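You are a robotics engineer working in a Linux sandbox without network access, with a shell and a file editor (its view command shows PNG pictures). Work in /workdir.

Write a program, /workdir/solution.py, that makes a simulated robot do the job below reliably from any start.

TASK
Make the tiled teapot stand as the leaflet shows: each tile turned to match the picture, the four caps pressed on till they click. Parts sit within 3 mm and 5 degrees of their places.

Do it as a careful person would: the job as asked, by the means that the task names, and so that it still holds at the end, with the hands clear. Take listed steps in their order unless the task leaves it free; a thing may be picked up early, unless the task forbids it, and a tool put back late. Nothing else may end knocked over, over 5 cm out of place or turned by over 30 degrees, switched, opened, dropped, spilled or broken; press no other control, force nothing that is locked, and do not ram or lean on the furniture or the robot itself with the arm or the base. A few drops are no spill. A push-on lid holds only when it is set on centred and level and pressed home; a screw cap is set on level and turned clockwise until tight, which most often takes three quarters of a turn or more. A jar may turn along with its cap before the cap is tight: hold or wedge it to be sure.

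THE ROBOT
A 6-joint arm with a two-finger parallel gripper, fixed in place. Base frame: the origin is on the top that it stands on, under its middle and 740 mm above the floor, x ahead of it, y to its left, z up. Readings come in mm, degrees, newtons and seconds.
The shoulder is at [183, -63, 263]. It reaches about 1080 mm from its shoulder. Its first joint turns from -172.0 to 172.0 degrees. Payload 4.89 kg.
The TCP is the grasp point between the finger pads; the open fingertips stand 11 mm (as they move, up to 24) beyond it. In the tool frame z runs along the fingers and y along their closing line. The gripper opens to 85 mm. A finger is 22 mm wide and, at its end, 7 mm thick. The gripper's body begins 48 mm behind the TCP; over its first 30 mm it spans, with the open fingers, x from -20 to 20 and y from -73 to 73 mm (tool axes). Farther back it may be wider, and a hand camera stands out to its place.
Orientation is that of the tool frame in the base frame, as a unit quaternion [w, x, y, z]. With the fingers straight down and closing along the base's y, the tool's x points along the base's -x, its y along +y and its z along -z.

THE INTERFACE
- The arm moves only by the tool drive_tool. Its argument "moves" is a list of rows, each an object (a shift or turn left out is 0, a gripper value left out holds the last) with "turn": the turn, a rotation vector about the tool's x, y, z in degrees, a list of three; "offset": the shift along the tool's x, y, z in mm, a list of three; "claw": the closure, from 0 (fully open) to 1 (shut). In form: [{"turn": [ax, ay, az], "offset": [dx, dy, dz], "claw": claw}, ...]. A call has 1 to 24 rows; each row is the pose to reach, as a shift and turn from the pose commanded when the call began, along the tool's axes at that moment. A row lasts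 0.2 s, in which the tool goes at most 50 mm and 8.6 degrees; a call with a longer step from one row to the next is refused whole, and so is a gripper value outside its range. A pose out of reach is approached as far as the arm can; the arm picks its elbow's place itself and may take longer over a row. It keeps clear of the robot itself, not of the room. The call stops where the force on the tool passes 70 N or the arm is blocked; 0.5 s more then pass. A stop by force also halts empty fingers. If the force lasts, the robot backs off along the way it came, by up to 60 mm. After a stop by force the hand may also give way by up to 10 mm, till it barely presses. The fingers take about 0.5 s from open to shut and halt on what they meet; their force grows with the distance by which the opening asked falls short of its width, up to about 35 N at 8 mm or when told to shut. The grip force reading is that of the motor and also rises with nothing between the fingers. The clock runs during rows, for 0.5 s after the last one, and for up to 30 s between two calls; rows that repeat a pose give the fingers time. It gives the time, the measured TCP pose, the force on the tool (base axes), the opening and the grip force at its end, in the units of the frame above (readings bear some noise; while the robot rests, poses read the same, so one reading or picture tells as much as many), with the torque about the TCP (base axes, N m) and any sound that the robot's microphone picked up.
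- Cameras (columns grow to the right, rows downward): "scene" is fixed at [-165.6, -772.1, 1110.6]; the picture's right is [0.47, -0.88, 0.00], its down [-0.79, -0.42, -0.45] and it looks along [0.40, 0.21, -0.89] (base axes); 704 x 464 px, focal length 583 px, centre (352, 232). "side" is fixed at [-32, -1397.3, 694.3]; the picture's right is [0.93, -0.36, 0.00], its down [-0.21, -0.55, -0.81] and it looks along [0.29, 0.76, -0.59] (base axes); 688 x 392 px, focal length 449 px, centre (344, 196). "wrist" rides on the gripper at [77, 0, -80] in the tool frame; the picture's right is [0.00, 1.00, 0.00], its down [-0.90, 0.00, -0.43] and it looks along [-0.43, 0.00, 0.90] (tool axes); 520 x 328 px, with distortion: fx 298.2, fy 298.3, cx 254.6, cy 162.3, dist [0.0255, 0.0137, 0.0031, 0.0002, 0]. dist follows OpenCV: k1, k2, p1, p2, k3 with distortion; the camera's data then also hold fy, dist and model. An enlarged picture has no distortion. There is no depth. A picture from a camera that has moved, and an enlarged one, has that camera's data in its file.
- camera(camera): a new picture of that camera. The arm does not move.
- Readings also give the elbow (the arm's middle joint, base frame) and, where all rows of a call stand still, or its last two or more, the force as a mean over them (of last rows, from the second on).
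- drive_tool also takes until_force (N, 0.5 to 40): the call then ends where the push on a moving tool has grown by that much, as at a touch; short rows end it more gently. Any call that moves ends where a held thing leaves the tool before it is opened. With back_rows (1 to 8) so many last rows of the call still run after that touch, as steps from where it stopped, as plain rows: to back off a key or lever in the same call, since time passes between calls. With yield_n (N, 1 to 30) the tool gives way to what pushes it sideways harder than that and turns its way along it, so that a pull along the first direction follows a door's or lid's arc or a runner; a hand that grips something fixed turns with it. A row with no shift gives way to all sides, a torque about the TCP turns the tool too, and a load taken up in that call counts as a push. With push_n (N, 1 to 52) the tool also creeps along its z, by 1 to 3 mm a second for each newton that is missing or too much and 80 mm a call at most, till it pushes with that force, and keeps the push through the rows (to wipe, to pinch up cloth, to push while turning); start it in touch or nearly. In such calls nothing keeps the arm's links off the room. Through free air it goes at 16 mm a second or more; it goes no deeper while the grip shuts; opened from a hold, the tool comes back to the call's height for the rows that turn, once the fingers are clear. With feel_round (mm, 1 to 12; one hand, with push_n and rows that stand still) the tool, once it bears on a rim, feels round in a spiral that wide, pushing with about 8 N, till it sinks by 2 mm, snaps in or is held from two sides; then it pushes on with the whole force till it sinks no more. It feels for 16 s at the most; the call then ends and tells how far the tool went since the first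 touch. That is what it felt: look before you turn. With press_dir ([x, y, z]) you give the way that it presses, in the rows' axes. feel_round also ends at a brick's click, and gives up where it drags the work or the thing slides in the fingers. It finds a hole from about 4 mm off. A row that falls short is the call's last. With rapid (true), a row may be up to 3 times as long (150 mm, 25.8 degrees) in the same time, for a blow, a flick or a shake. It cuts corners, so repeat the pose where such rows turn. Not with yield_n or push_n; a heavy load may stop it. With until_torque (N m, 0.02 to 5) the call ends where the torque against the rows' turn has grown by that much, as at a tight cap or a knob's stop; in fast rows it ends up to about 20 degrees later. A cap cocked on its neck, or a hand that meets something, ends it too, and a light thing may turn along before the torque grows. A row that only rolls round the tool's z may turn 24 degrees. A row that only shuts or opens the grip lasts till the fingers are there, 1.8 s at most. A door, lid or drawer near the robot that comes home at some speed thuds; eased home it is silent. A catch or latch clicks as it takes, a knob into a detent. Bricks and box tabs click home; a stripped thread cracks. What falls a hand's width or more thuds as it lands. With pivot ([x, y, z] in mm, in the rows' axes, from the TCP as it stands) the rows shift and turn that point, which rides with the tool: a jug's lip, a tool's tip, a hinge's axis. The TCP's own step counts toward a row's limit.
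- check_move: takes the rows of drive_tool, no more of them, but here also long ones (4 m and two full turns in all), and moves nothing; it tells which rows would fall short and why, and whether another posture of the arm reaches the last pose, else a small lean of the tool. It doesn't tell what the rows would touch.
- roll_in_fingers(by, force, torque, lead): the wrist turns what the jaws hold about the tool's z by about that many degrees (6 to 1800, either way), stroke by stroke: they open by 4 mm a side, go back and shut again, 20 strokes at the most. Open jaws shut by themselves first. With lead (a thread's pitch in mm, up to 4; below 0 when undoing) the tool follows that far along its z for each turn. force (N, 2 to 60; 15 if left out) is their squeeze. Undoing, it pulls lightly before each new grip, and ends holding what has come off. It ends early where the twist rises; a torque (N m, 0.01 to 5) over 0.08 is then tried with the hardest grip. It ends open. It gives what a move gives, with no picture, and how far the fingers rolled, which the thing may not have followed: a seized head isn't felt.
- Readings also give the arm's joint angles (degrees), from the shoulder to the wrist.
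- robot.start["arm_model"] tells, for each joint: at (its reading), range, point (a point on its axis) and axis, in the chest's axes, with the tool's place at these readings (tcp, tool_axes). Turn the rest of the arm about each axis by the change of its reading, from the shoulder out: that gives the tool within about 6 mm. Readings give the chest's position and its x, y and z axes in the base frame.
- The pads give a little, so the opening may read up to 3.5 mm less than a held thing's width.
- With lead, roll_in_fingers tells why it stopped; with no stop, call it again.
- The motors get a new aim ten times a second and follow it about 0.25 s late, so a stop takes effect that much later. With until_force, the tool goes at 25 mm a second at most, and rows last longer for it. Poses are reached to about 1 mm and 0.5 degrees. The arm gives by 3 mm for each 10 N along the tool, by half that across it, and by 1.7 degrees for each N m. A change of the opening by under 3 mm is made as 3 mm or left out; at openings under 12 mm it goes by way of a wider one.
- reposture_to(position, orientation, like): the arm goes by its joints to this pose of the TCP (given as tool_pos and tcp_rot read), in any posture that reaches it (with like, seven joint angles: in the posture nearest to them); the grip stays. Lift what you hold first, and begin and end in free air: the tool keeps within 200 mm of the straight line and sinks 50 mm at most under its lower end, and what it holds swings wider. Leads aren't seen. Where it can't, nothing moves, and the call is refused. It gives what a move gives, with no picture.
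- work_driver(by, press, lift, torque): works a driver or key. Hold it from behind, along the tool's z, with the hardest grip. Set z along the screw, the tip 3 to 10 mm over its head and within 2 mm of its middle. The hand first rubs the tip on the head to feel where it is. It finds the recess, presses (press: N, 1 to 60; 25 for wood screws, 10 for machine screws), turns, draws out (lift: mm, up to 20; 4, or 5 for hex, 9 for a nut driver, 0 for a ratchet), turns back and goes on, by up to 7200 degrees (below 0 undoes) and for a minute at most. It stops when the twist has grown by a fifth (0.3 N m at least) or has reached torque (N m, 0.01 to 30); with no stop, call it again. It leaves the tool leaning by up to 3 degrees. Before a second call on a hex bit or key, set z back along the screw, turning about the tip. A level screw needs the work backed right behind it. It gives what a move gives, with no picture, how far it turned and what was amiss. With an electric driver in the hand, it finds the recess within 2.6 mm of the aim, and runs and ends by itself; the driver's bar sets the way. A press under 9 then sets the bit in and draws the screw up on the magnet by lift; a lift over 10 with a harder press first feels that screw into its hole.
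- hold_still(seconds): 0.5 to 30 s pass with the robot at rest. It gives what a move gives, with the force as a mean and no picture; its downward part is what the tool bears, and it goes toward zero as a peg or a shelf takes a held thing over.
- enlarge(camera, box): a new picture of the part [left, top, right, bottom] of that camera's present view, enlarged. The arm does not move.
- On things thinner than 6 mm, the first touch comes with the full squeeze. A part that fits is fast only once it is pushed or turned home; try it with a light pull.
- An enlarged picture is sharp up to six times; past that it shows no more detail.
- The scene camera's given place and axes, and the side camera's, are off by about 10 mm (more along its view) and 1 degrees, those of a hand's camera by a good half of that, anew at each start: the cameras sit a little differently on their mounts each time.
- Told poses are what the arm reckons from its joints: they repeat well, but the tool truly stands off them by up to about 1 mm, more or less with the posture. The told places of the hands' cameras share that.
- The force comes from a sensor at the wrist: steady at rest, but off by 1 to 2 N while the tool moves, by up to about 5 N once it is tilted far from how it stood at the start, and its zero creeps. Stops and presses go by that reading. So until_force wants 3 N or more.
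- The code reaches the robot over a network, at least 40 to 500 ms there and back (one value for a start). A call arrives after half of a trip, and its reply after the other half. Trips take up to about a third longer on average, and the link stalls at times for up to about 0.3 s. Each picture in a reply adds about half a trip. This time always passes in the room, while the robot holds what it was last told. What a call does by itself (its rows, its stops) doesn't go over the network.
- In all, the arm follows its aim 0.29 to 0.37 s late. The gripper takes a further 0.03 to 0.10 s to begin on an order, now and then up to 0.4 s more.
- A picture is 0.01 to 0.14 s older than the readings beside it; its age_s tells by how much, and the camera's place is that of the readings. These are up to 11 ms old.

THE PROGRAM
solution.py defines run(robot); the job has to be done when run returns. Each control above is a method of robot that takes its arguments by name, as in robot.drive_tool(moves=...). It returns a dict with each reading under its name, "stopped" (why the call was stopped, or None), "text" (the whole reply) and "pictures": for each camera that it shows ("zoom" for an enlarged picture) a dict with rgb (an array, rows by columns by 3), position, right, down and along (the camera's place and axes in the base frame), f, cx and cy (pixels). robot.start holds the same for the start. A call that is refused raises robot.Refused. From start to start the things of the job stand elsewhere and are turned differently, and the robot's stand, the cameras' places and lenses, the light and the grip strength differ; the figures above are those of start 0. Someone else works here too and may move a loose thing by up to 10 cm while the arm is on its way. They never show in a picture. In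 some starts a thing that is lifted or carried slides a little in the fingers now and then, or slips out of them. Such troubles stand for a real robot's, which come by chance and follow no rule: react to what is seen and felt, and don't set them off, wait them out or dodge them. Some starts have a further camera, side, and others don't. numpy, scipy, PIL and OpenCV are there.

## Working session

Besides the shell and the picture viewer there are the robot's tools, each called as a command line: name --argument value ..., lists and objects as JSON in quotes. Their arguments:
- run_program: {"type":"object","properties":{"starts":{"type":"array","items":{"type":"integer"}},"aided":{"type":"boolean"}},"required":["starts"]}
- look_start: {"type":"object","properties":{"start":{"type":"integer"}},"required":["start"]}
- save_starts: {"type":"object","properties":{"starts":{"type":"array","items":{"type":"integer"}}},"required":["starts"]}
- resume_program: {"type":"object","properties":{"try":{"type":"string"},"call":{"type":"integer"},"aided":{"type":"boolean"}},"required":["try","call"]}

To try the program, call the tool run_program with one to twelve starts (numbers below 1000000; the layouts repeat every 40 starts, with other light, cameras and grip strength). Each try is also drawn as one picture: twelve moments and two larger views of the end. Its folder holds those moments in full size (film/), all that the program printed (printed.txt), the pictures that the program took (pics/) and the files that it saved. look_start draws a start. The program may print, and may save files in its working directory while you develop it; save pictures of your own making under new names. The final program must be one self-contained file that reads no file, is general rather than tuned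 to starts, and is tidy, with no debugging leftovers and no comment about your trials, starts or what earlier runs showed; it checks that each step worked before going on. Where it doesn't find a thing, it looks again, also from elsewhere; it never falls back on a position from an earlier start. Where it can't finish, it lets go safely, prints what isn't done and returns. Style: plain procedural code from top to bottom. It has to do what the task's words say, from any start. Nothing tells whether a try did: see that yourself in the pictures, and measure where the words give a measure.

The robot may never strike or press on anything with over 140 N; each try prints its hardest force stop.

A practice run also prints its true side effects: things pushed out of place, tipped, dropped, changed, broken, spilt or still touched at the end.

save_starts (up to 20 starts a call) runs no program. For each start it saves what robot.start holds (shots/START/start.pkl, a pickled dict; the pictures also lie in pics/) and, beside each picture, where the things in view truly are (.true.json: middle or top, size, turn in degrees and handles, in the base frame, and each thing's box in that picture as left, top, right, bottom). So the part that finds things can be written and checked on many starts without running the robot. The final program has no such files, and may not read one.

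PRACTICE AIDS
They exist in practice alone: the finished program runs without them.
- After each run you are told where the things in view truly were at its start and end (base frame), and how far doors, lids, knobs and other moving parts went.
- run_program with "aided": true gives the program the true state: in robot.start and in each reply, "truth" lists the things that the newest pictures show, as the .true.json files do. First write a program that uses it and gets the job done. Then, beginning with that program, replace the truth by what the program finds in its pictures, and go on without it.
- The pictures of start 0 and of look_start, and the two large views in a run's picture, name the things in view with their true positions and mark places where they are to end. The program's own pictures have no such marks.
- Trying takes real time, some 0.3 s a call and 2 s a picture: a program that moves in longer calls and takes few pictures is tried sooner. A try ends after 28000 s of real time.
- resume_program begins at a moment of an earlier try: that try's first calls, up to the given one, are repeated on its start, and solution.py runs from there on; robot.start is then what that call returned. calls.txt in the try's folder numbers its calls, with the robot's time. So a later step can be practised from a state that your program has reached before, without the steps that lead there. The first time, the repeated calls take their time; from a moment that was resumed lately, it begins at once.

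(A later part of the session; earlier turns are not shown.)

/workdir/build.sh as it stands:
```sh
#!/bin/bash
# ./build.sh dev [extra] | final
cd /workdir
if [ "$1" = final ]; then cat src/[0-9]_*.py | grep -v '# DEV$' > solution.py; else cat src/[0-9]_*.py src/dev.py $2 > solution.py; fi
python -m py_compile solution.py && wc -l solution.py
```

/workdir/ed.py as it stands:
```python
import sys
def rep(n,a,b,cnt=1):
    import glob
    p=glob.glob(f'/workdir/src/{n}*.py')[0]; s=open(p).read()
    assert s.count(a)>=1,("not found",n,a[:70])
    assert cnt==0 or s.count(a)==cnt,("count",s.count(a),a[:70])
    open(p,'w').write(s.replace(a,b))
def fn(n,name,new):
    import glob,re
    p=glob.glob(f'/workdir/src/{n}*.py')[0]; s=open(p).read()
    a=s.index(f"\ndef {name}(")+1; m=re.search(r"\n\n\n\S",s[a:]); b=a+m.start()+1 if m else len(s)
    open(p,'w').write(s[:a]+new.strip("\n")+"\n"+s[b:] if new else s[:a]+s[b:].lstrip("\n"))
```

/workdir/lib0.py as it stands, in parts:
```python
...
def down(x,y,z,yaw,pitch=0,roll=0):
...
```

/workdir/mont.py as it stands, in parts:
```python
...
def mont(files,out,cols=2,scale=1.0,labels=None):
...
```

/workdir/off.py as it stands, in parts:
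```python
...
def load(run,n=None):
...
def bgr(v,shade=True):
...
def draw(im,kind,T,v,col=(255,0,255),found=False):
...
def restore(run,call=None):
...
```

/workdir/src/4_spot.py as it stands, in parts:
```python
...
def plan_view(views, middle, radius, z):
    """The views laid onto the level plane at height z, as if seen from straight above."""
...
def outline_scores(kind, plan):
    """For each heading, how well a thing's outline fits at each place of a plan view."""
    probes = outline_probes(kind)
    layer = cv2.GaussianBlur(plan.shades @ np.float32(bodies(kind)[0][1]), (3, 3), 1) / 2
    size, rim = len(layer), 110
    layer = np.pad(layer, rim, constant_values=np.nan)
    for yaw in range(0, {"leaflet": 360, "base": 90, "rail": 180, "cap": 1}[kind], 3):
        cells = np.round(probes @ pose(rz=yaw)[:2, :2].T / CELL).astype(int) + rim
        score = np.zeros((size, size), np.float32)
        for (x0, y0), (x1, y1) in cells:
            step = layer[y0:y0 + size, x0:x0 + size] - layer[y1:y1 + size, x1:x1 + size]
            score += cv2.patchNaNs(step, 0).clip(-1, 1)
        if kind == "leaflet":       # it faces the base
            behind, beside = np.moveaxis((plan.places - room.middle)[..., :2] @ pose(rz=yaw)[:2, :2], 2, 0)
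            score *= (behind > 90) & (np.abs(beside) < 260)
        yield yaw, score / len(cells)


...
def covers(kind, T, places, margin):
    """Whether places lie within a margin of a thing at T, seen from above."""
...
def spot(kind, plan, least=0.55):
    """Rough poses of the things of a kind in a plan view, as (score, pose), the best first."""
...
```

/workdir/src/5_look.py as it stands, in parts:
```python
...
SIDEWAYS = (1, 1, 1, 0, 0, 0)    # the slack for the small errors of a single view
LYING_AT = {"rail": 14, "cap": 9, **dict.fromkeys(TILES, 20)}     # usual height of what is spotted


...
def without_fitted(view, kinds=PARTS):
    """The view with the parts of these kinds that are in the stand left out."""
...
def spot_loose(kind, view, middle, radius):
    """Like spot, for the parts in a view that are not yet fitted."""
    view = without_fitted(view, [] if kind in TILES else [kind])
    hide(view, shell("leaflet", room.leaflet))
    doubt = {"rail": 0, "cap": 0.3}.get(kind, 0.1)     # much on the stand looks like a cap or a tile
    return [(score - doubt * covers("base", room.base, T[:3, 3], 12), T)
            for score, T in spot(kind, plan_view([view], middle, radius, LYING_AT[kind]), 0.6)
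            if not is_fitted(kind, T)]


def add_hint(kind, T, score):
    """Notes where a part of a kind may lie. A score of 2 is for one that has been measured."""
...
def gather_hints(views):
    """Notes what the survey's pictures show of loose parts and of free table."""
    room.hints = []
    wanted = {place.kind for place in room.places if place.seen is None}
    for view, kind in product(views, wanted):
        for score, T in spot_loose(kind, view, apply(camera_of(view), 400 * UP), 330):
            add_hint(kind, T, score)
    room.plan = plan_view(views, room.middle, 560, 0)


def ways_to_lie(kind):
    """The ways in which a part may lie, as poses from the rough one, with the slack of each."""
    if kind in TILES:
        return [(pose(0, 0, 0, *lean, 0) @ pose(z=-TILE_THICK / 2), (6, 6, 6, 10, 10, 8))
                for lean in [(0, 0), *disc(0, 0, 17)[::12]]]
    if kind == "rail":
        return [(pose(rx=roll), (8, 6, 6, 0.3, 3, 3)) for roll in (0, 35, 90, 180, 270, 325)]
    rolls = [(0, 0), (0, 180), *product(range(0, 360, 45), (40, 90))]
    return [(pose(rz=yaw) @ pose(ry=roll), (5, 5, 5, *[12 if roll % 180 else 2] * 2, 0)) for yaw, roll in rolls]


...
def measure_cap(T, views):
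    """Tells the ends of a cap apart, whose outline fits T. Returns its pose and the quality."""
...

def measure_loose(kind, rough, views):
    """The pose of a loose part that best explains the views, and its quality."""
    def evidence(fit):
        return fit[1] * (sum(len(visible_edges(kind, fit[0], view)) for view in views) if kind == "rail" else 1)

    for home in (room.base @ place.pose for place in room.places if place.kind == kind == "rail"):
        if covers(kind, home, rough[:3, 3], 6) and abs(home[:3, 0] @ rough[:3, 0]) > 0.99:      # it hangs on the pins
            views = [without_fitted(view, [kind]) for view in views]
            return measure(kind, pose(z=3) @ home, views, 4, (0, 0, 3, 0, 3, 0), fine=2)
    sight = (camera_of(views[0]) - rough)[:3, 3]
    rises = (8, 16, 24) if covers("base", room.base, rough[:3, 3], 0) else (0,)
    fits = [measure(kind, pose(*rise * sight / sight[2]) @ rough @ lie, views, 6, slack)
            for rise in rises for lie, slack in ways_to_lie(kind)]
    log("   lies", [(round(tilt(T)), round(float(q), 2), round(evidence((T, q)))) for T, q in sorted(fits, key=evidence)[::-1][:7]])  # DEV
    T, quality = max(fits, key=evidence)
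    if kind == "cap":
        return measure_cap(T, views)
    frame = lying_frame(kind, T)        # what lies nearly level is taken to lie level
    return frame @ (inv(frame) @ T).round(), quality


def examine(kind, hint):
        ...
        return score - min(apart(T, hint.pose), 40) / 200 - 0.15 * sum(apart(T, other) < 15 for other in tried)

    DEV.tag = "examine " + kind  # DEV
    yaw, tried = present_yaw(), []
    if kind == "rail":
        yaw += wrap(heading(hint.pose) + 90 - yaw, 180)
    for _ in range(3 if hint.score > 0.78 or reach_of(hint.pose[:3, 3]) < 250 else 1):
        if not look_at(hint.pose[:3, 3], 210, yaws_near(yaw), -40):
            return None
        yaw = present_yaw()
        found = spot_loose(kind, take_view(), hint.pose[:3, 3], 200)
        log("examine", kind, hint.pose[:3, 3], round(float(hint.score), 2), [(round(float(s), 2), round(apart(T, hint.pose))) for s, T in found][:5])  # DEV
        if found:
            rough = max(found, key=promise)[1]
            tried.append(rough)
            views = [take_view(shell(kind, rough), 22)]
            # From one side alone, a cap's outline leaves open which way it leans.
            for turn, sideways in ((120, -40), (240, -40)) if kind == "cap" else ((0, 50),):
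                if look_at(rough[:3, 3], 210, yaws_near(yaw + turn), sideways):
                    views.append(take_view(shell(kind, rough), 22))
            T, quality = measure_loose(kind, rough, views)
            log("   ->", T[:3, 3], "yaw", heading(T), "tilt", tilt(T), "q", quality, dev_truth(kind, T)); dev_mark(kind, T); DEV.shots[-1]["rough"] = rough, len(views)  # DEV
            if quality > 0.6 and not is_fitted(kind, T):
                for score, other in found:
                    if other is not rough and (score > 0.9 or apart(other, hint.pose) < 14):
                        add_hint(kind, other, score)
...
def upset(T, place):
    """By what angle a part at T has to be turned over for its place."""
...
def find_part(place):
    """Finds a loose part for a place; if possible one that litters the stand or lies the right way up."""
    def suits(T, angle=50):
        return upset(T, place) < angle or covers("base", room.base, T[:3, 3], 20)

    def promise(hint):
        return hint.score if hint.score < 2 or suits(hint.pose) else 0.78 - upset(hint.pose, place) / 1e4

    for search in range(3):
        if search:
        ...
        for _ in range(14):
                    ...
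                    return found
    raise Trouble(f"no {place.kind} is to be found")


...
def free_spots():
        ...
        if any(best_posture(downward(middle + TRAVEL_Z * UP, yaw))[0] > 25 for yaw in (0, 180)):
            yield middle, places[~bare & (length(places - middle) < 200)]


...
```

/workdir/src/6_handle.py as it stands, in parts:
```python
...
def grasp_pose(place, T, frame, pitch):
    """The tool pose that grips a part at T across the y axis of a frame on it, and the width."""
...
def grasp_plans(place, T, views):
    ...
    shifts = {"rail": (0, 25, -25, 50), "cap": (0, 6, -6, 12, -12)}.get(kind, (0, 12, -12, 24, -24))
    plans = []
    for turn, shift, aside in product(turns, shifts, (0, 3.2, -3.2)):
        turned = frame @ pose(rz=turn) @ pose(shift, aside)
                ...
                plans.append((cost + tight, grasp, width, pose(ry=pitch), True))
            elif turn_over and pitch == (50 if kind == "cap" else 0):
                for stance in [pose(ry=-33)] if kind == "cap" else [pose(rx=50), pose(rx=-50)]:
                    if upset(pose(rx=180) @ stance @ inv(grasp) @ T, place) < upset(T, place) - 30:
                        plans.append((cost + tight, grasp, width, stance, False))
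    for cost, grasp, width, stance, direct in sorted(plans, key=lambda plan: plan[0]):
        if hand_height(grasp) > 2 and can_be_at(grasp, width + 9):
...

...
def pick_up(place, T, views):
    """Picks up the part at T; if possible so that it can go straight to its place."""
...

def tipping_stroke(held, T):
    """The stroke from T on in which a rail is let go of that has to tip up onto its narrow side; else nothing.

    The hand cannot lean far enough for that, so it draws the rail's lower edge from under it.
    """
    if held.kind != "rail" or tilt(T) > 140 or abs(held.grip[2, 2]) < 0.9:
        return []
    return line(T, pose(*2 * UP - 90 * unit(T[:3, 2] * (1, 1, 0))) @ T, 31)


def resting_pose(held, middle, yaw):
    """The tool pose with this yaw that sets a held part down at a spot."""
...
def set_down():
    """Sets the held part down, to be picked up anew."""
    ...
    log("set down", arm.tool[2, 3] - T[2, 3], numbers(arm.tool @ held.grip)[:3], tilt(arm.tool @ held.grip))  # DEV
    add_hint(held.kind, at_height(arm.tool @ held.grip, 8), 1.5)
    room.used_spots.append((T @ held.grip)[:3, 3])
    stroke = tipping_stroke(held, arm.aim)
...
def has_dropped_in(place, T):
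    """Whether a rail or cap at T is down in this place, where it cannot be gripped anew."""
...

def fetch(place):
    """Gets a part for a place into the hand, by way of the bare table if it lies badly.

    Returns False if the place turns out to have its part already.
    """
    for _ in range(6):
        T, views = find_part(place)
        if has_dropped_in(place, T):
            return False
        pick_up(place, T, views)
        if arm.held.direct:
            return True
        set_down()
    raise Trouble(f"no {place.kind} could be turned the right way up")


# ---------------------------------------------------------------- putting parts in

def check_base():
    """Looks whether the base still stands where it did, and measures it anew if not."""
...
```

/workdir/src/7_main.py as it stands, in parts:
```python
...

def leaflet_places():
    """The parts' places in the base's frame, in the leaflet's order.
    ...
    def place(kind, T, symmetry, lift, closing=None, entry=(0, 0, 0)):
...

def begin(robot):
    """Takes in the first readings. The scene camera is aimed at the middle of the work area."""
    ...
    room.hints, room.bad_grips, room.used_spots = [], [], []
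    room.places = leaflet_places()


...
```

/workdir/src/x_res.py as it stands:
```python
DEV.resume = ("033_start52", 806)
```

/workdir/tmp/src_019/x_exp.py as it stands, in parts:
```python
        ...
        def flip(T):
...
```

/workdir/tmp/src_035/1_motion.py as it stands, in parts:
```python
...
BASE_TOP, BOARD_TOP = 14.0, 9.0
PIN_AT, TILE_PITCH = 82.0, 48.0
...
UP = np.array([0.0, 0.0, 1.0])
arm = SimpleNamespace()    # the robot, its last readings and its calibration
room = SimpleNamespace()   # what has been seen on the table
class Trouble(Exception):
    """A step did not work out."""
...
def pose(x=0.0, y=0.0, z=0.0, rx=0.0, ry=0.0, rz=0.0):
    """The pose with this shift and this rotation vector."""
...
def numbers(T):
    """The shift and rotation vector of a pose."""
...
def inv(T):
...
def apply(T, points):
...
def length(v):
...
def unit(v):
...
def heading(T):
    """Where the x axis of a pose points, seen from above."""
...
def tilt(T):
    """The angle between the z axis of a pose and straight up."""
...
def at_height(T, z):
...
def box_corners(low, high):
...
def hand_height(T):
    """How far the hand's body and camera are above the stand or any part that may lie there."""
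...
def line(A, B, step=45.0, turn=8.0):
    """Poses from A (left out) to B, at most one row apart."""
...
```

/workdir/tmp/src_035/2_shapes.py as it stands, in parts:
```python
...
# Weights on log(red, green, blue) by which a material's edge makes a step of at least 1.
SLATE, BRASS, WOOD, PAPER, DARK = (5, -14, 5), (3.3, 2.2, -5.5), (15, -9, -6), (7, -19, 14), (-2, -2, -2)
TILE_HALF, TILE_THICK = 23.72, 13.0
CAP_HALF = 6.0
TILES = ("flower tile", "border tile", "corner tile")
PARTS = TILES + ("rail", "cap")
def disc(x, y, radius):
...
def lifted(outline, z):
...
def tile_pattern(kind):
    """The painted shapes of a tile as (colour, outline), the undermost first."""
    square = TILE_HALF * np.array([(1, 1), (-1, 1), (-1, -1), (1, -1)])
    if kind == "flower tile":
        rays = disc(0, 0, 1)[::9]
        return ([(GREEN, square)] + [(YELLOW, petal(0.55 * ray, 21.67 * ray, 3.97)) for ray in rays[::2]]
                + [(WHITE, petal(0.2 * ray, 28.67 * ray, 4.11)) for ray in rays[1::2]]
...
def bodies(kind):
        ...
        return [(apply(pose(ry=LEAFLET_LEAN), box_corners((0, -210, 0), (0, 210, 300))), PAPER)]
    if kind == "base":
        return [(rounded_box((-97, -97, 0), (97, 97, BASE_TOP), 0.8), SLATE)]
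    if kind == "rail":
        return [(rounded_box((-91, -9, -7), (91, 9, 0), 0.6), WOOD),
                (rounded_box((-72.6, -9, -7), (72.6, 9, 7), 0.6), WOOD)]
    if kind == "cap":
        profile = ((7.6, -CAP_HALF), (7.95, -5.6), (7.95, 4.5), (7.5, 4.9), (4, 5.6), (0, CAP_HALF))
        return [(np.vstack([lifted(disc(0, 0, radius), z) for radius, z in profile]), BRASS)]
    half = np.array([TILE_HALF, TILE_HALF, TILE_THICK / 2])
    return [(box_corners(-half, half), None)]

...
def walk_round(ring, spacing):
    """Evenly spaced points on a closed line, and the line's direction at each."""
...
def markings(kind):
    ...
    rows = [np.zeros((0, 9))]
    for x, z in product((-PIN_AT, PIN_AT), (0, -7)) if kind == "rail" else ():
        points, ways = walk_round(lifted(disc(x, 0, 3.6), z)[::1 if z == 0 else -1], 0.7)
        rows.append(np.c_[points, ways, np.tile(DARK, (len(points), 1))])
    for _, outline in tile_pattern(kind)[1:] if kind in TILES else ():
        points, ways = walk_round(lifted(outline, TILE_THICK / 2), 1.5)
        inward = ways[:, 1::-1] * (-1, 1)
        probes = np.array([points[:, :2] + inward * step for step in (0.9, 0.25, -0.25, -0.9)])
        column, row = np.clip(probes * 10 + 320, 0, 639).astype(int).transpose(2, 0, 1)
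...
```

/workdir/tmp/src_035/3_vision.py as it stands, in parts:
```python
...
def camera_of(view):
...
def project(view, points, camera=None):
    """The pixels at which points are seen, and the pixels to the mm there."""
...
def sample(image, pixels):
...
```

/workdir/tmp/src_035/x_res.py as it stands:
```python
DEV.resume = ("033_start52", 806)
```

```bash
cd /workdir && cat > show.py <<'E'
"""python show.py RUN 'indices' cols scale [found]"""
from off import *
idx=list(eval(sys.argv[2])); V=dict(zip(idx,load(sys.argv[1]+'*',idx))); ims=[]
for i in idx:
    v=V[i]; arm.camera_fix=v.fix if v.fix is not None else np.eye(4); im=bgr(v)
    if v.extra is not None and len(sys.argv)>5: draw(im,*v.extra,v,found=sys.argv[5]=='f')
    ims.append(im)
mont(ims,'tmp/a.png',int(sys.argv[3]),float(sys.argv[4]),[f"{i} {V[i].tag}" for i in idx])
E
python show.py 041_start92 '[151,152,153,154,155,156,158,159,218]' 3 0.8
```

```text
(no output)
```

View /workdir/tmp/a.png

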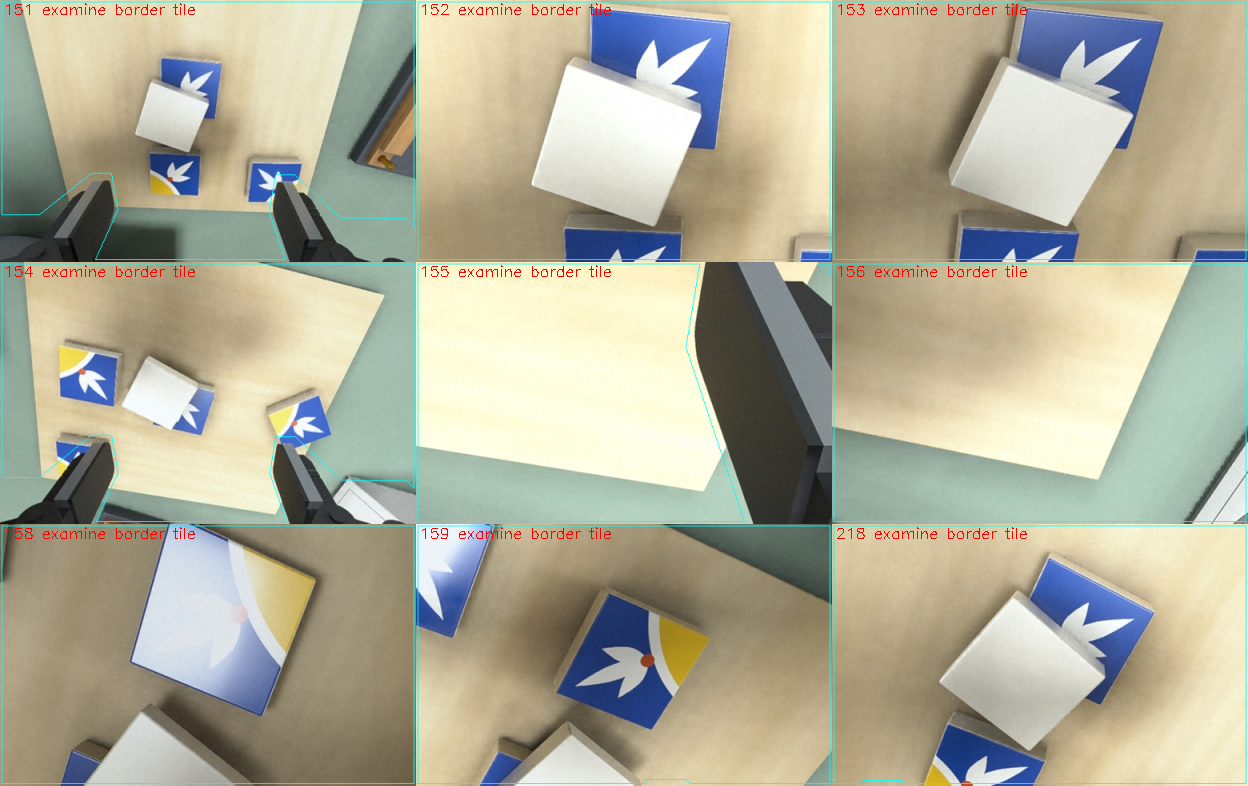

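```bash
cd /workdir && rm -rf tmp/src_041 && cp -r src tmp/src_041 && python - <<'E'
from ed import *
rep(2,'''SLATE, BRASS, WOOD, PAPER, DARK = (5, -14, 5), (3.3, 2.2, -5.5), (15, -9, -6), (7, -19, 14), (-2, -2, -2)
''','''SLATE, BRASS, WOOD = (5, -14, 5), (3.3, 2.2, -5.5), (15, -9, -6)
PAPER, CLAY, DARK = (7, -19, 14), (3, -3, 9), (-2, -2, -2)
''')
rep(2,'''CAP_HALF = 6.0
''','''TILE_RIM = TILE_HALF * np.array([(1, 1), (-1, 1), (-1, -1), (1, -1)])
CAP_HALF = 6.0
''')
rep(2,'''    square = TILE_HALF * np.array([(1, 1), (-1, 1), (-1, -1), (1, -1)])
''','')
s=open('src/2_shapes.py').read().replace(', square)',', TILE_RIM)'); open('src/2_shapes.py','w').write(s)
rep(2,'''    for x, z in product((-PIN_AT, PIN_AT), (0, -7)) if kind == "rail" else ():
        points, ways = walk_round(lifted(disc(x, 0, 3.6), z)[::1 if z == 0 else -1], 0.7)
        rows.append(np.c_[points, ways, np.tile(DARK, (len(points), 1))])
''','''    for x, z in product((-PIN_AT, PIN_AT), (0, -7)) if kind == "rail" else ():
        points, ways = walk_round(lifted(disc(x, 0, 3.6), z)[::1 if z == 0 else -1], 0.7)
        rows.append(np.c_[points, ways, np.tile(DARK, (len(points), 1))])
    if kind == "face-down tile":
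        points, ways = walk_round(lifted(TILE_RIM, TILE_THICK / 2), 1.5)
        rows.append(np.c_[points, ways, np.tile(CLAY, (len(points), 1))])
''')
rep(2,'return [(box_corners(-half, half), None)]','return [(box_corners(-half, half), None if kind in TILES else CLAY)]')
rep(4,'''    if kind == "base":
        side = [((90, y), (106, y)) for y in np.linspace(-80, 80, 6)]
        return np.r_[side, np.flip(side, 2), np.negative(side), -np.flip(side, 2)]
    side = [((x, 3), (x, 17)) for x in np.linspace(-80, 80, 9)] + [((84, y), (99, y)) for y in (-3, 3)]
    return np.r_[side, np.negative(side)]
''','''    if kind == "rail":
        side = [((x, 3), (x, 17)) for x in np.linspace(-80, 80, 9)] + [((84, y), (99, y)) for y in (-3, 3)]
        return np.r_[side, np.negative(side)]
    inside, outside = (90, 106) if kind == "base" else (19, 33)
    side = [((inside, y), (outside, y)) for y in np.linspace(-0.89, 0.89, 6) * inside]
    return np.r_[side, np.flip(side, 2), np.negative(side), -np.flip(side, 2)]
''')
rep(4,'{"leaflet": 360, "base": 90, "rail": 180, "cap": 1}[kind]','{"leaflet": 360, "rail": 180, "cap": 1}.get(kind, 90)')
rep(5,'''LYING_AT = {"rail": 14, "cap": 9, **dict.fromkeys(TILES, 20)}     # usual height of what is spotted
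''','')
rep(5,'''    return [(score - doubt * covers("base", room.base, T[:3, 3], 12), T)
            for score, T in spot(kind, plan_view([view], middle, radius, LYING_AT[kind]), 0.6)''','''    usual_height = {"rail": 14, "cap": 9}.get(kind, 20)
    return [(score - doubt * covers("base", room.base, T[:3, 3], 12), T)
            for score, T in spot(kind, plan_view([view], middle, radius, usual_height), 0.6)''')
rep(5,'''    if kind in TILES:
        return [(pose(0, 0, 0, *lean, 0)''','''    if kind.endswith("tile"):
        return [(pose(0, 0, 0, *lean, 0)''')
E
cat > t14.py <<'E'
from off import *
run='041_start92'; K='face-down tile'
idx=list(range(139,160))+[217,218,219,220,221,222,223,224,225]
V=dict(zip(idx,load(run,idx))); restore(run,792)
for i in idx:
    v=V[i]
    if v.focal<400: print(i,v.tag,[(round(float(s),2),T[:2,3].round(),round(heading(T))) for s,T in spot_loose(K,v,apply(camera_of(v),(400 if v.tag=='survey' else 210)*UP),330)])
ims=[]
for a in (151,217,220,223):
    f=spot_loose(K,V[a],np.array([289,-197,20]),100)
    if not f: continue
    T,q=measure_loose(K,f[0][1],[V[a+1],V[a+2]]); print(T[:3,3],heading(T),tilt(T),q)
    ims+=[draw(bgr(V[k]),K,T,V[k],found=True) for k in (a+1,a+2)]
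mont(ims,'tmp/a.png',3,0.8)
E
python t14.py
```

```text
139 survey []
140 survey []
141 survey [(0.61, array([ 421., -869.]), 3)]
142 survey [(0.64, array([ 423., -866.]), 87)]
143 survey []
144 survey []
145 survey [(0.97, array([ 283., -192.]), 66)]
146 survey [(0.96, array([ 289., -194.]), 87)]
147 survey [(0.97, array([ 286., -183.]), 75), (0.74, array([ 368., -499.]), 78), (0.55, array([ 330., -489.]), 33), (0.63, array([ 202., -315.]), 3)]
148 survey [(0.73, array([ 308., -525.]), 69), (0.73, array([ 366., -501.]), 60)]
149 survey [(0.75, array([ 367., -503.]), 87), (0.52, array([ 323., -503.]), 42)]
150 survey [(0.65, array([ 325., -441.]), 60), (0.57, array([ 303., -543.]), 6), (0.64, array([ 201., -313.]), 87)]
151 examine border tile [(0.97, array([ 280., -196.]), 69), (0.65, array([ 176., -168.]), 60)]
154 examine border tile [(0.95, array([ 289., -203.]), 69)]
157 examine border tile [(0.98, array([ 296., -198.]), 81), (0.7, array([ 228., -198.]), 78)]
217 examine border tile [(0.96, array([ 280., -196.]), 69)]
220 examine border tile [(0.95, array([ 290., -203.]), 69)]
223 examine border tile [(0.99, array([ 296., -196.]), 81)]
[   0|  0]    lies [(0, 0.94, 1), (0, 0.94, 1), (0, 0.94, 1), (0, 0.94, 1), (0, 0.94, 1), (0, 0.94, 1), (0, 0.94, 1)]
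[ 288.91 -196.38   29.21] 71.43161899282777 1.2074182697257333e-06 0.943579766536965
[   0|  0]    lies [(0, 0.89, 1), (0, 0.89, 1), (0, 0.89, 1), (0, 0.89, 1), (0, 0.89, 1), (2, 0.66, 1), (13, 0.56, 1)]
[ 288.53 -196.58   28.64] 71.44850047731782 0.0 0.8910505836575876
[   0|  0]    lies [(0, 0.89, 1), (0, 0.89, 1), (0, 0.89, 1), (0, 0.89, 1), (0, 0.89, 1), (0, 0.89, 1), (0, 0.89, 1)]
[ 288.39 -196.29   28.62] 71.41711798155974 0.0 0.8929961089494164
[   0|  0]    lies [(18, 0.79, 1), (37, 0.78, 1), (31, 0.74, 1), (31, 0.73, 1), (17, 0.71, 1), (17, 0.71, 1), (17, 0.36, 0)]
[ 290.4  -196.13   32.1 ] 72.97159038327516 17.703727281485317 0.7891566265060241
```

View /workdir/tmp/a.png

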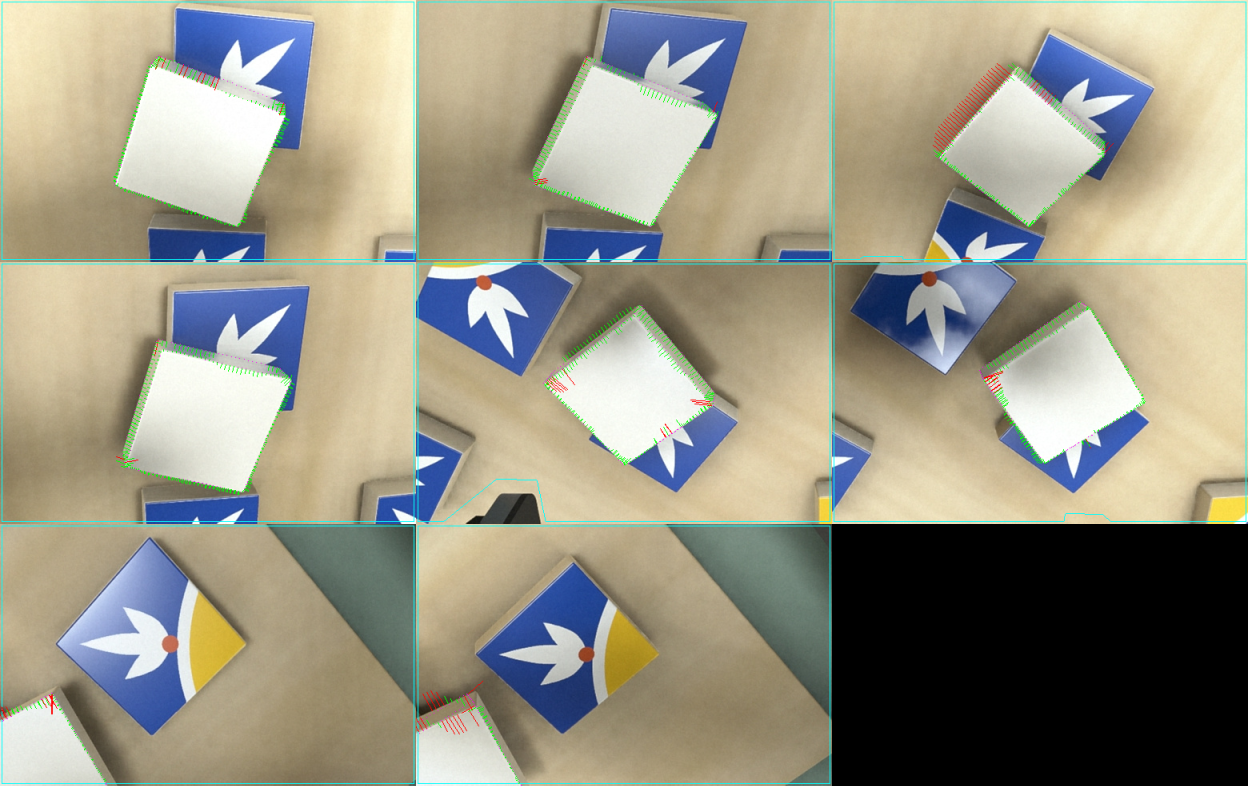

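```bash
cd /workdir && python - <<'E'
from ed import *
rep(5,'''    view = without_fitted(view, [] if kind in TILES else [kind])
''','''    view = without_fitted(view, [] if kind in TILES else TILES if kind == "face-down tile" else [kind])
''')
rep(5,'''    wanted = {place.kind for place in room.places if place.seen is None}
''','''    wanted = {place.kind for place in (*room.places, room.turned_up) if place.seen is None}
''')
rep(5,'''def measure_loose(kind, rough, views):''','''def unpainted_share(T, view):
    """The share of the upper face of a tile at T that a view shows without colour."""
    rgb = sample(view.rgb, project(view, apply(T, [lifted(disc(0, 0, 19), TILE_THICK / 2)]))[0])
    return np.mean(rgb.min(2) > 0.65 * rgb.max(2))


def measure_loose(kind, rough, views):''')
rep(5,'''        return measure_cap(T, views)
''','''        return measure_cap(T, views)
    if kind == "face-down tile":
        quality *= min(unpainted_share(T, view) for view in views) ** 2
''')
rep(5,'''            # From one side alone, a cap's outline leaves open which way it leans.
            for turn, sideways in ((120, -40), (240, -40)) if kind == "cap" else ((0, 50),):''','''            # From one side alone, it stays open which way a cap leans, and whether a white tile only mirrors a lamp.
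            for turn, sideways in ((120, -40), (240, -40)) if kind in ("cap", "face-down tile") else ((0, 50),):''')
rep(5,'''    """Finds a loose part for a place; if possible one that litters the stand or lies the right way up."""''','''    """Like examine, for any part for a place; if possible one that litters the stand or lies the right way up."""''')
rep(5,'''    raise Trouble(f"no {place.kind} is to be found")
''','''    return None
''')
fn(6,'fetch','''def fetch(place):
    """Gets a part for a place into the hand, by way of the bare table if it lies badly.

    Returns False if the place turns out to have its part already.
    """
    for _ in range(6):
        if found := find_part(place):
            if has_dropped_in(place, found[0]):
                return False
            pick_up(place, *found)
        elif place.kind in TILES and (found := find_part(room.turned_up)):
            pick_up(room.turned_up, *found)
        else:
            raise Trouble(f"no {place.kind} is to be found")
        if arm.held.direct:
            return True
        set_down()
    raise Trouble(f"no {place.kind} could be turned the right way up")
''')
rep(6,'''    plans = []
    for turn, shift''','''    # A part is turned over by leaning the hand one way to pick it up and another to set it down.
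    flips = {"rail": [(0, pose(rx=50)), (0, pose(rx=-50))], "cap": [(50, pose(ry=-33))]}.get(kind, [(50, pose(ry=-48))])
    plans = []
    for turn, shift''')
rep(6,'''            elif turn_over and pitch == (50 if kind == "cap" else 0):
                for stance in [pose(ry=-33)] if kind == "cap" else [pose(rx=50), pose(rx=-50)]:
                    if upset(pose(rx=180) @ stance @ inv(grasp) @ T, place) < upset(T, place) - 30:
                        plans.append((cost + tight, grasp, width, stance, False))
''','''            for stance in (stance for first, stance in flips if turn_over and pitch == first):
                if upset(pose(rx=180) @ stance @ inv(grasp) @ T, place) < upset(T, place) - 30:
                    plans.append((cost + tight, grasp, width, stance, False))
''')
fn(6,'tipping_stroke','''def tipping_stroke(held, T):
    """The stroke from T on in which a rail or tile is let go of that has to tip over; else nothing.

    The hand cannot lean far enough for that, so it draws the part over its lower edge.
    """
    flat_rail = held.kind == "rail" and abs(held.grip[2, 2]) > 0.9
    if tilt(T) > 140 or not (flat_rail or held.kind == "face-down tile"):
        return []
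    return line(T, pose(*2 * UP * flat_rail - 90 * unit(T[:3, 2] * (1, 1, 0))) @ T, 31)
''')
s=open('src/7_main.py').read()
a=s.index('def leaflet_places'); b=s.index('def begin')
s=s[:a]+'''def new_place(kind, T, symmetry, lift, closing=None, entry=(0, 0, 0)):
    """A part's place in the base's frame, with where the part has been seen once it is fitted.

    A part is let go of at its place plus entry, after coming straight down by lift.
    closing is the axis along which there is room for the fingers.
    """
    return SimpleNamespace(kind=kind, pose=T, symmetry=symmetry, lift=lift, closing=closing,
                           entry=np.array(entry, float), seen=None)


def leaflet_places():
    """The parts' places in the leaflet's order."""
    rail_z, tile_z, cap_z = BASE_TOP + 7, BASE_TOP + TILE_THICK / 2, BASE_TOP + 14 + CAP_HALF
    for y in (-PIN_AT, PIN_AT):
        yield new_place("rail", pose(0, y, rail_z), 180, 27)
    yield new_place("flower tile", pose(z=tile_z), 90, 18)
    for turn, out in ((90, 0), (270, 0), (0, 1), (180, -1)):
        yield new_place("border tile", pose(rz=turn) @ pose(TILE_PITCH, 0, tile_z), 360, 18, abs(out), (3 * out, 0, 0))
    for turn, out in ((0, 1), (90, -1), (180, -1), (270, 1)):
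        corner = pose(rz=turn) @ pose(TILE_PITCH, TILE_PITCH, tile_z)
        yield new_place("corner tile", corner, 360, 18, 0, (18 * out, 0, 0))
    for x in (-PIN_AT, PIN_AT):
        yield new_place("rail", pose(x, 0, rail_z, rz=90) @ pose(rx=180), 180, 14, entry=(0, 0, 6.5))
    for turn in range(0, 360, 90):
        yield new_place("cap", pose(rz=turn) @ pose(PIN_AT, PIN_AT, cap_z), 15, 15.5)


'''+s[b:]
s=s.replace('''    room.places = leaflet_places()
''','''    room.places = list(leaflet_places())
    room.turned_up = new_place("face-down tile", pose(rx=180), 90, 0)      # how a tile on its face has to end
''')
open('src/7_main.py','w').write(s)
E
cat > t15.py <<'E'
from off import *
restore('041_start92',792); P=new_place("face-down tile", pose(rx=180), 90, 0); arm.held=None
for z in (6.5,29):
  T=pose(100,-600,z)
  g,w=grasp_pose(P,T,T,50); print(hand_height(g), numbers(inv(g)@T))
  for a in (-40,-44,-48,-52):
    h=SimpleNamespace(kind=P.kind,width=w,stance=pose(ry=a),grip=inv(g)@T)
    R=resting_pose(h,np.array([100,-700,0.]),0); print(a,hand_height(R),R[2,3],tilt(R@h.grip))
E
python t15.py
```

```text
20.958911720685933 [  -3.01    0.     23.81 -163.14   -0.    -76.07]
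-40 4.026482362960891 40.02502203343011 90.0
-44 -5.349398238647417 39.152666308173096 94.0
-48 -14.957427782215312 38.08956272827492 98.0
-52 -24.75079691360225 36.84089062751404 102.0
43.45891172068593 [  -3.01    0.     23.81 -163.14   -0.    -76.07]
-40 4.02648236296087 40.02502203343009 90.0
-44 -5.349398238647439 39.152666308173075 94.0
-48 -14.957427782215333 38.0895627282749 98.0
-52 -24.750796913602265 36.84089062751403 102.0
```

```bash
cd /workdir && python - <<'E'
from ed import *
rep(6,"pose(*2 * UP * flat_rail - 90","pose(*2 * UP - 90")
rep(6,"[(50, pose(ry=-48))]","[(50, pose(ry=-47))]")
rep(5,"(length(places - middle) < 200)]","(length(places - middle) < 260)]")
E
echo 'DEV.resume = ("041_start92", 332)' > src/x_res.py; ./build.sh dev src/x_res.py
```

```text
1869 solution.py
```

resume_program --try "041_start92" --call 332 --aided true

```text
start 92: the program ran to its end; ended at 2228 s after 1197 calls; force stops 0; side effects: none; picture: runs/042_start92/film.png
truly, at the start (base frame, mm): slate base middle [316.0, -491.0, 18.0], turned -102.0 degrees; flower tile middle [310.0, -296.0, 16.0], turned -87.0 degrees; border tile middle [220.0, -124.0, 16.0], turned -2.0 degrees; corner tile middle [423.0, -203.0, 16.0], turned 129.0 degrees; border tile middle [310.0, -124.0, 16.0], turned -86.0 degrees; corner tile middle [225.0, -198.0, 16.0], turned 90.0 degrees; border tile middle [400.0, -296.0, 16.0], turned 177.0 degrees; corner tile middle [310.0, -210.0, 16.0], turned 88.0 degrees; border tile middle [405.0, -90.0, 16.0], turned -167.0 degrees; corner tile middle [220.0, -296.0, 16.0], turned -178.0 degrees; frame rail middle [263.0, -771.0, 16.0], turned -90.0 degrees; frame rail middle [315.0, -772.0, 16.0], turned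 -90.0 degrees; frame rail middle [372.0, -772.0, 16.0], turned -90.0 degrees; frame rail middle [424.0, -772.0, 16.0], turned -90.0 degrees; corner cap middle [46.0, -665.0, 6.0], turned -89.0 degrees; corner cap middle [175.0, -825.0, 15.0], turned -146.0 degrees
truly, at the end (base frame, mm): slate base middle [316.0, -491.0, 18.0], turned -102.0 degrees; flower tile middle [316.0, -491.0, 21.0], turned -102.0 degrees; border tile middle [269.0, -481.0, 21.0], turned -102.0 degrees; corner tile middle [259.0, -529.0, 21.0], turned -12.0 degrees; border tile middle [326.0, -444.0, 21.0], turned 168.0 degrees; corner tile middle [373.0, -453.0, 21.0], turned 168.0 degrees; border tile middle [306.0, -538.0, 21.0], turned -12.0 degrees; corner tile middle [279.0, -434.0, 21.0], turned -102.0 degrees; border tile middle [364.0, -501.0, 21.0], turned 78.0 degrees; corner tile middle [352.0, -549.0, 21.0], turned 78.0 degrees; frame rail middle [298.0, -572.0, 21.0], turned 168.0 degrees; frame rail middle [333.0, -411.0, 21.0], turned 168.0 degrees; frame rail middle [396.0, -509.0, 21.0], turned -102.0 degrees; frame rail middle [236.0, -474.0, 21.0], turned -102.0 degrees; corner cap middle [218.0, -554.0, 35.0], turned 124.0 degrees; corner cap middle [413.0, -428.0, 35.0], turned 172.0 degrees
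The stand is finished.
```

```bash
cd /workdir && t=$(grep -m1 "face-down" runs/042_start92/log.txt | awk -F'[][|]' '{print $2+0}'); ./lg 042_start92 $t $((t+420)) 170 | sed 's/| truth off[^y]*//' | head -50
```

```text
[1050|189] examine face-down tile [ 295.13 -186.25 20. ] 0.99 [(0.99, 13), (0.68, 121), (0.67, 153), (0.63, 90)]
[1061|192] -> [ 288.44 -196.56 28.65] yaw 71.51 tilt 0.0 q 0.86 
[1064|193] examine face-down tile [ 288.44 -196.56 28.65] 2.0 [(0.98, 8)]
[1079|196] -> [ 288.45 -196.48 28.39] yaw 71.48 tilt 0.0 q 0.9 
[1079|196] plan cost 182.35 yaw 161.48 lean 50.0 stance [ 0. -47. 0.] False room 67.66
[1087|197] pregrasp [-0.14 -0.71 1.12 0.07 0.01 -0.13] 0.86
[1092|197] gripped 48.0 of 47.44 force [-0.2 0. 2.4] [ 0.17 -0.19 -0.58 -0.07 -0.15 0.1 ]
[1094|198] held [-0.21 2.25 -0.16] [-0.2 -0.05 0.04] at [-2.45 -0.05 23.72] q 0.74 w 48.0 
[1103|200] free spot [ 102.39 -600.54 0. ] 0.14 -0.08 0.14
[1116|202] free spot [ 24.39 -810.54 0. ] 0.14 0.12 0.14
[1124|202] set down 4.44 [ 25.21 -810.97 28.68] 94.72
[1129|203] examine border tile [ 295.96 -570.9 20. ] 0.56 [(0.58, 89)]
[1132|205] -> [ 328.79 -487.75 16.35] yaw 8.14 tilt 29.36 q 0.16 yaw 78.0 tilt 0
[1239|216] examine border tile [ 216.7 -262.11 20. ] 0.71 [(0.68, 94), (0.66, 105), (0.66, 51), (0.66, 2), (0.63, 48)]
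[1242|218] -> [ 219.77 -267.7 5.96] yaw -88.17 tilt 15.72 q 0.14 yaw 168.0 tilt 0
[1246|219] examine border tile [ 304.7 -538.11 20. ] 0.7 [(0.53, 131), (0.51, 36)]
[1248|221] -> [ 332.56 -408.62 21.19] yaw -102.15 tilt 0.0 q 0.24 yaw 168.0 tilt 0
[1253|222] examine border tile [ 222.34 -229.93 20. ] 0.69 [(0.68, 87), (0.68, 124), (0.66, 83), (0.64, 35), (0.62, 82)]
[1256|224] -> [ 310.07 -242.98 19.99] yaw 77.98 tilt 37.55 q 0.12 yaw 168.0 tilt 0
[1260|225] examine border tile [ 210.7 -180.11 20. ] 0.69 [(0.69, 53), (0.68, 135), (0.66, 89), (0.65, 127), (0.65, 4)]
[1264|227] -> [ 209.26 -183.66 17.5 ] yaw -46.94 tilt 9.33 q 0.4 yaw 168.0 tilt 0
[1268|228] examine border tile [ 210.7 -180.11 20. ] 0.69 [(0.67, 51), (0.64, 84), (0.63, 91), (0.63, 49), (0.63, 136)]
[1272|230] -> [ 259.14 -198.07 22.16] yaw 176.31 tilt 18.45 q 0.12 yaw 168.0 tilt 0
[1283|231] examine border tile [ 210.7 -180.11 20. ] 0.69 [(0.67, 51), (0.66, 48), (0.66, 89), (0.65, 2)]
[1297|233] -> [ 212.86 -184.66 16.42] yaw -36.68 tilt 13.19 q 0.42 yaw 168.0 tilt 0
[1300|234] examine border tile [ 442.05 -228.21 20. ] 0.68 [(0.67, 150), (0.67, 102), (0.67, 137), (0.63, 48), (0.63, 0)]
[1303|236] -> [ 441.03 -227.45 16.59] yaw 129.9 tilt 7.42 q 0.17 yaw 168.0 tilt 0
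[1306|237] examine border tile [ 298.34 -193.93 20. ] 0.68 [(0.67, 49), (0.67, 84), (0.67, 0), (0.67, 106), (0.67, 48)]
[1309|239] -> [ 298.95 -194.14 15.92] yaw -44.59 tilt 0.0 q 0.36 yaw 168.0 tilt 0
[1312|240] examine border tile [ 446.05 -178.21 20. ] 0.68 [(0.69, 2), (0.67, 151), (0.67, 108), (0.66, 50), (0.66, 52)]
[1315|242] -> [ 443.17 -184.38 12.79] yaw -138.47 tilt 19.18 q 0.12 yaw 168.0 tilt 0
[1327|243] examine border tile [ 256.7 -194.11 20. ] 0.68 [(0.68, 81), (0.66, 128), (0.66, 42), (0.65, 51), (0.63, 48)]
[1330|245] -> [ 256.07 -196.93 18.14] yaw -179.95 tilt 10.81 q 0.12 yaw 168.0 tilt 0
[1332|246] examine border tile [ 402.34 -201.93 20. ] 0.68 [(0.66, 49), (0.66, 0), (0.66, 106), (0.65, 47), (0.65, 181)]
[1346|248] -> [ 404.75 -199.84 15.22] yaw -3.55 tilt 12.14 q 0.39 yaw 168.0 tilt 0
[1350|249] examine border tile [ 306.34 -241.93 20. ] 0.67 [(0.7, 92), (0.67, 135), (0.66, 85), (0.65, 49), (0.64, 114)]
[1353|251] -> [ 306.15 -238.26 13.06] yaw 85.73 tilt 8.79 q 0.15 yaw 168.0 tilt 0
[1357|252] examine border tile [ 206.7 -310.11 20. ] 0.66 [(0.68, 127), (0.67, 84), (0.66, 130), (0.66, 49), (0.64, 48)]
[1360|254] -> [ 207.36 -312.71 16.32] yaw 40.17 tilt 13.09 q 0.33 yaw 168.0 tilt 0
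[1454|267] examine border tile [ 8.24 -769.5 20. ] 0.94 [(0.92, 3)]
[1457|269] -> [ 3.4 -769.18 6.95] yaw -153.67 tilt 0.0 q 1.0 yaw -64.0 tilt 0
[1457|269] plan cost 169.36 yaw 26.33 lean 0.0 stance [0. 0. 0.] True room 377.27
[1461|270] pregrasp [-0.28 0.11 0.01 0.01 0. 0.05] 1.0
[1466|270] gripped 48.0 of 47.44 force [-0.7 0. 0.6] [ 0.39 1.01 -0.17 0.05 -0.22 -0.02]
```

```bash
cd /workdir && python - <<'E'
from ed import *
rep(6,'''    add_hint(held.kind, at_height(arm.tool @ held.grip, 8), 1.5)
''','''    for kind in (held.kind, *TILES) if held.kind == "face-down tile" else (held.kind,):
        add_hint(kind, at_height(arm.tool @ held.grip, 8), 1.5)
''')
E
python show.py 042_start92 'range(205,215)' 4 0.6; grep "check:" runs/042_start92/log.txt | awk -F'[][|]' '$2+0>1130 && $2+0<1239' | cut -c1-170 | uniq | head -20
```

```text
(no output)
```

View /workdir/tmp/a.png

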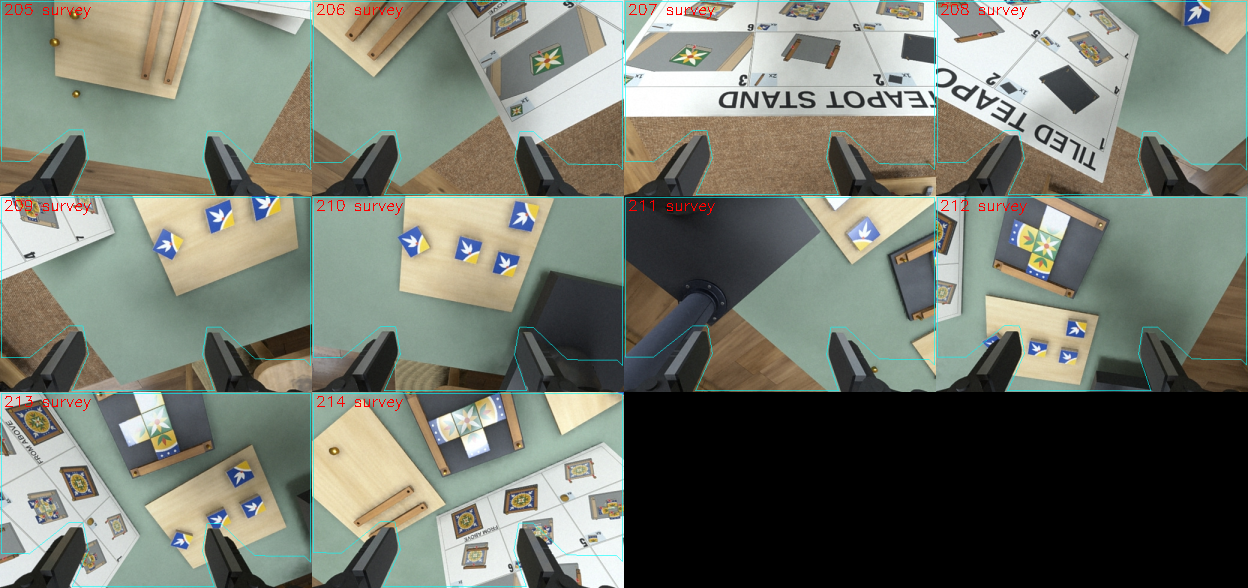

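```bash
cd /workdir && cat fake.py | head -60; awk -F'[][|]' '$2+0>1130 && $2+0<1239' runs/042_start92/log.txt | cut -c1-170; head -c 600 runs/042_start92/calls.txt; echo; head -60 runs/041_start123/calls.txt | cut -c1-100
```

```text
from off import *
import off
class Fake:
    class Refused(Exception): pass
    def __init__(s): s.calls=0; s.flips=0
    def rep(s,T,a):
        x,y,z,w=Rotation.from_matrix(T[:3,:3]).as_quat()
        return {"tcp_rot":[w,x,y,z],"tool_pos":T[:3,3],"joint angles":a,"grip_width":arm.width,"ft_force":[0,0,0],"text":"time_s","stopped":None}
    def check_move(s,moves): return {"text":"ok"}
    def drive_tool(s,moves,**k):
        a=arm.angles
        for m in moves:
            T=arm.aim@pose(*m['offset'],*m['turn']); r=solve_joints(T,a)
            if 'claw' in m: arm.width=85*(1-m['claw'])
            if r is None: raise Exception('fake unreachable')
            a=r[0]
        return s.rep(T,a)
    def reposture_to(s,position,orientation,like):
        w,x,y,z=orientation; T=pose(*position,*Rotation.from_quat([x,y,z,w]).as_rotvec(degrees=True))
        a=solve_joints(T,np.array(like))[0]; s.flips+=a[5]*arm.angles[5]<0
        return s.rep(T,a)
arm.robot=Fake()
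[1132|205]    lies [(29, 0.16, 0), (28, 0.15, 0), (28, 0.15, 0), (32, 0.15, 0), (27, 0.14, 0), (26, 0.13, 0), (16, 0.12, 0)]
[1132|205]    -> [ 328.79 -487.75   16.35] yaw 8.14 tilt 29.36 q 0.16 | truth off [-34.2  13.2  -4.7] yaw 78.0 tilt 0
1 0.2 s check_move
2 5.2 s drive_tool
3 5.5 s enlarge
4 5.9 s check_move
5 8.3 s drive_tool
6 8.6 s enlarge
7 8.9 s check_move
8 11.4 s drive_tool
9 11.6 s enlarge
10 12.0 s check_move
11 14.5 s drive_tool
12 14.7 s enlarge
13 15.1 s check_move
14 17.6 s drive_tool
15 17.8 s enlarge
16 18.1 s check_move
17 20.6 s drive_tool
18 20.8 s enlarge
19 21.2 s check_move
20 23.6 s drive_tool
21 23.9 s enlarge
22 24.3 s check_move
23 30.0 s drive_tool
24 33.2 s drive_tool
25 33.5 s enlarge
26 36.3 s check_move
27 39.9 s drive_tool
28 40.1 s enlarge
29 40.6 s check_move
30 46.2 s drive_tool
31 49.3 s dri
1 0.4 s check_move
2 5.4 s drive_tool
3 5.5 s enlarge
4 5.8 s check_move
5 8.2 s drive_tool
6 8.2 s enlarge
7 8.5 s check_move
8 10.8 s drive_tool
9 10.8 s enlarge
10 10.9 s check_move
11 13.4 s drive_tool
12 13.5 s enlarge
13 13.6 s check_move
14 15.8 s drive_tool
15 15.9 s enlarge
16 16.0 s check_move
17 18.3 s drive_tool
18 18.3 s enlarge
19 18.4 s check_move
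20 20.7 s drive_tool
21 20.8 s enlarge
22 22.3 s check_move
23 27.8 s drive_tool
24 29.8 s drive_tool
25 29.9 s enlarge
26 60.0 s check_move
27 64.2 s drive_tool
28 64.3 s enlarge
29 64.4 s check_move
30 68.6 s drive_tool
31 68.7 s enlarge
32 68.8 s check_move
33 71.0 s drive_tool
34 71.1 s enlarge
35 72.2 s check_move
36 72.4 s check_move
37 72.6 s check_move
38 78.0 s drive_tool
39 83.3 s drive_tool
40 83.3 s enlarge
41 83.5 s check_move
42 87.1 s drive_tool
43 87.2 s enlarge
44 87.3 s check_move
45 92.8 s drive_tool
46 96.8 s drive_tool
47 96.9 s enlarge
48 97.0 s check_move
49 100.6 s drive_tool
50 100.7 s enlarge
51 100.8 s check_move
52 104.5 s drive_tool
53 104.5 s enlarge
54 107.4 s check_move
55 109.5 s drive_tool
56 109.5 s enlarge
57 109.6 s check_move
58 111.7 s drive_tool
59 111.7 s enlarge
60 111.9 s check_move
```

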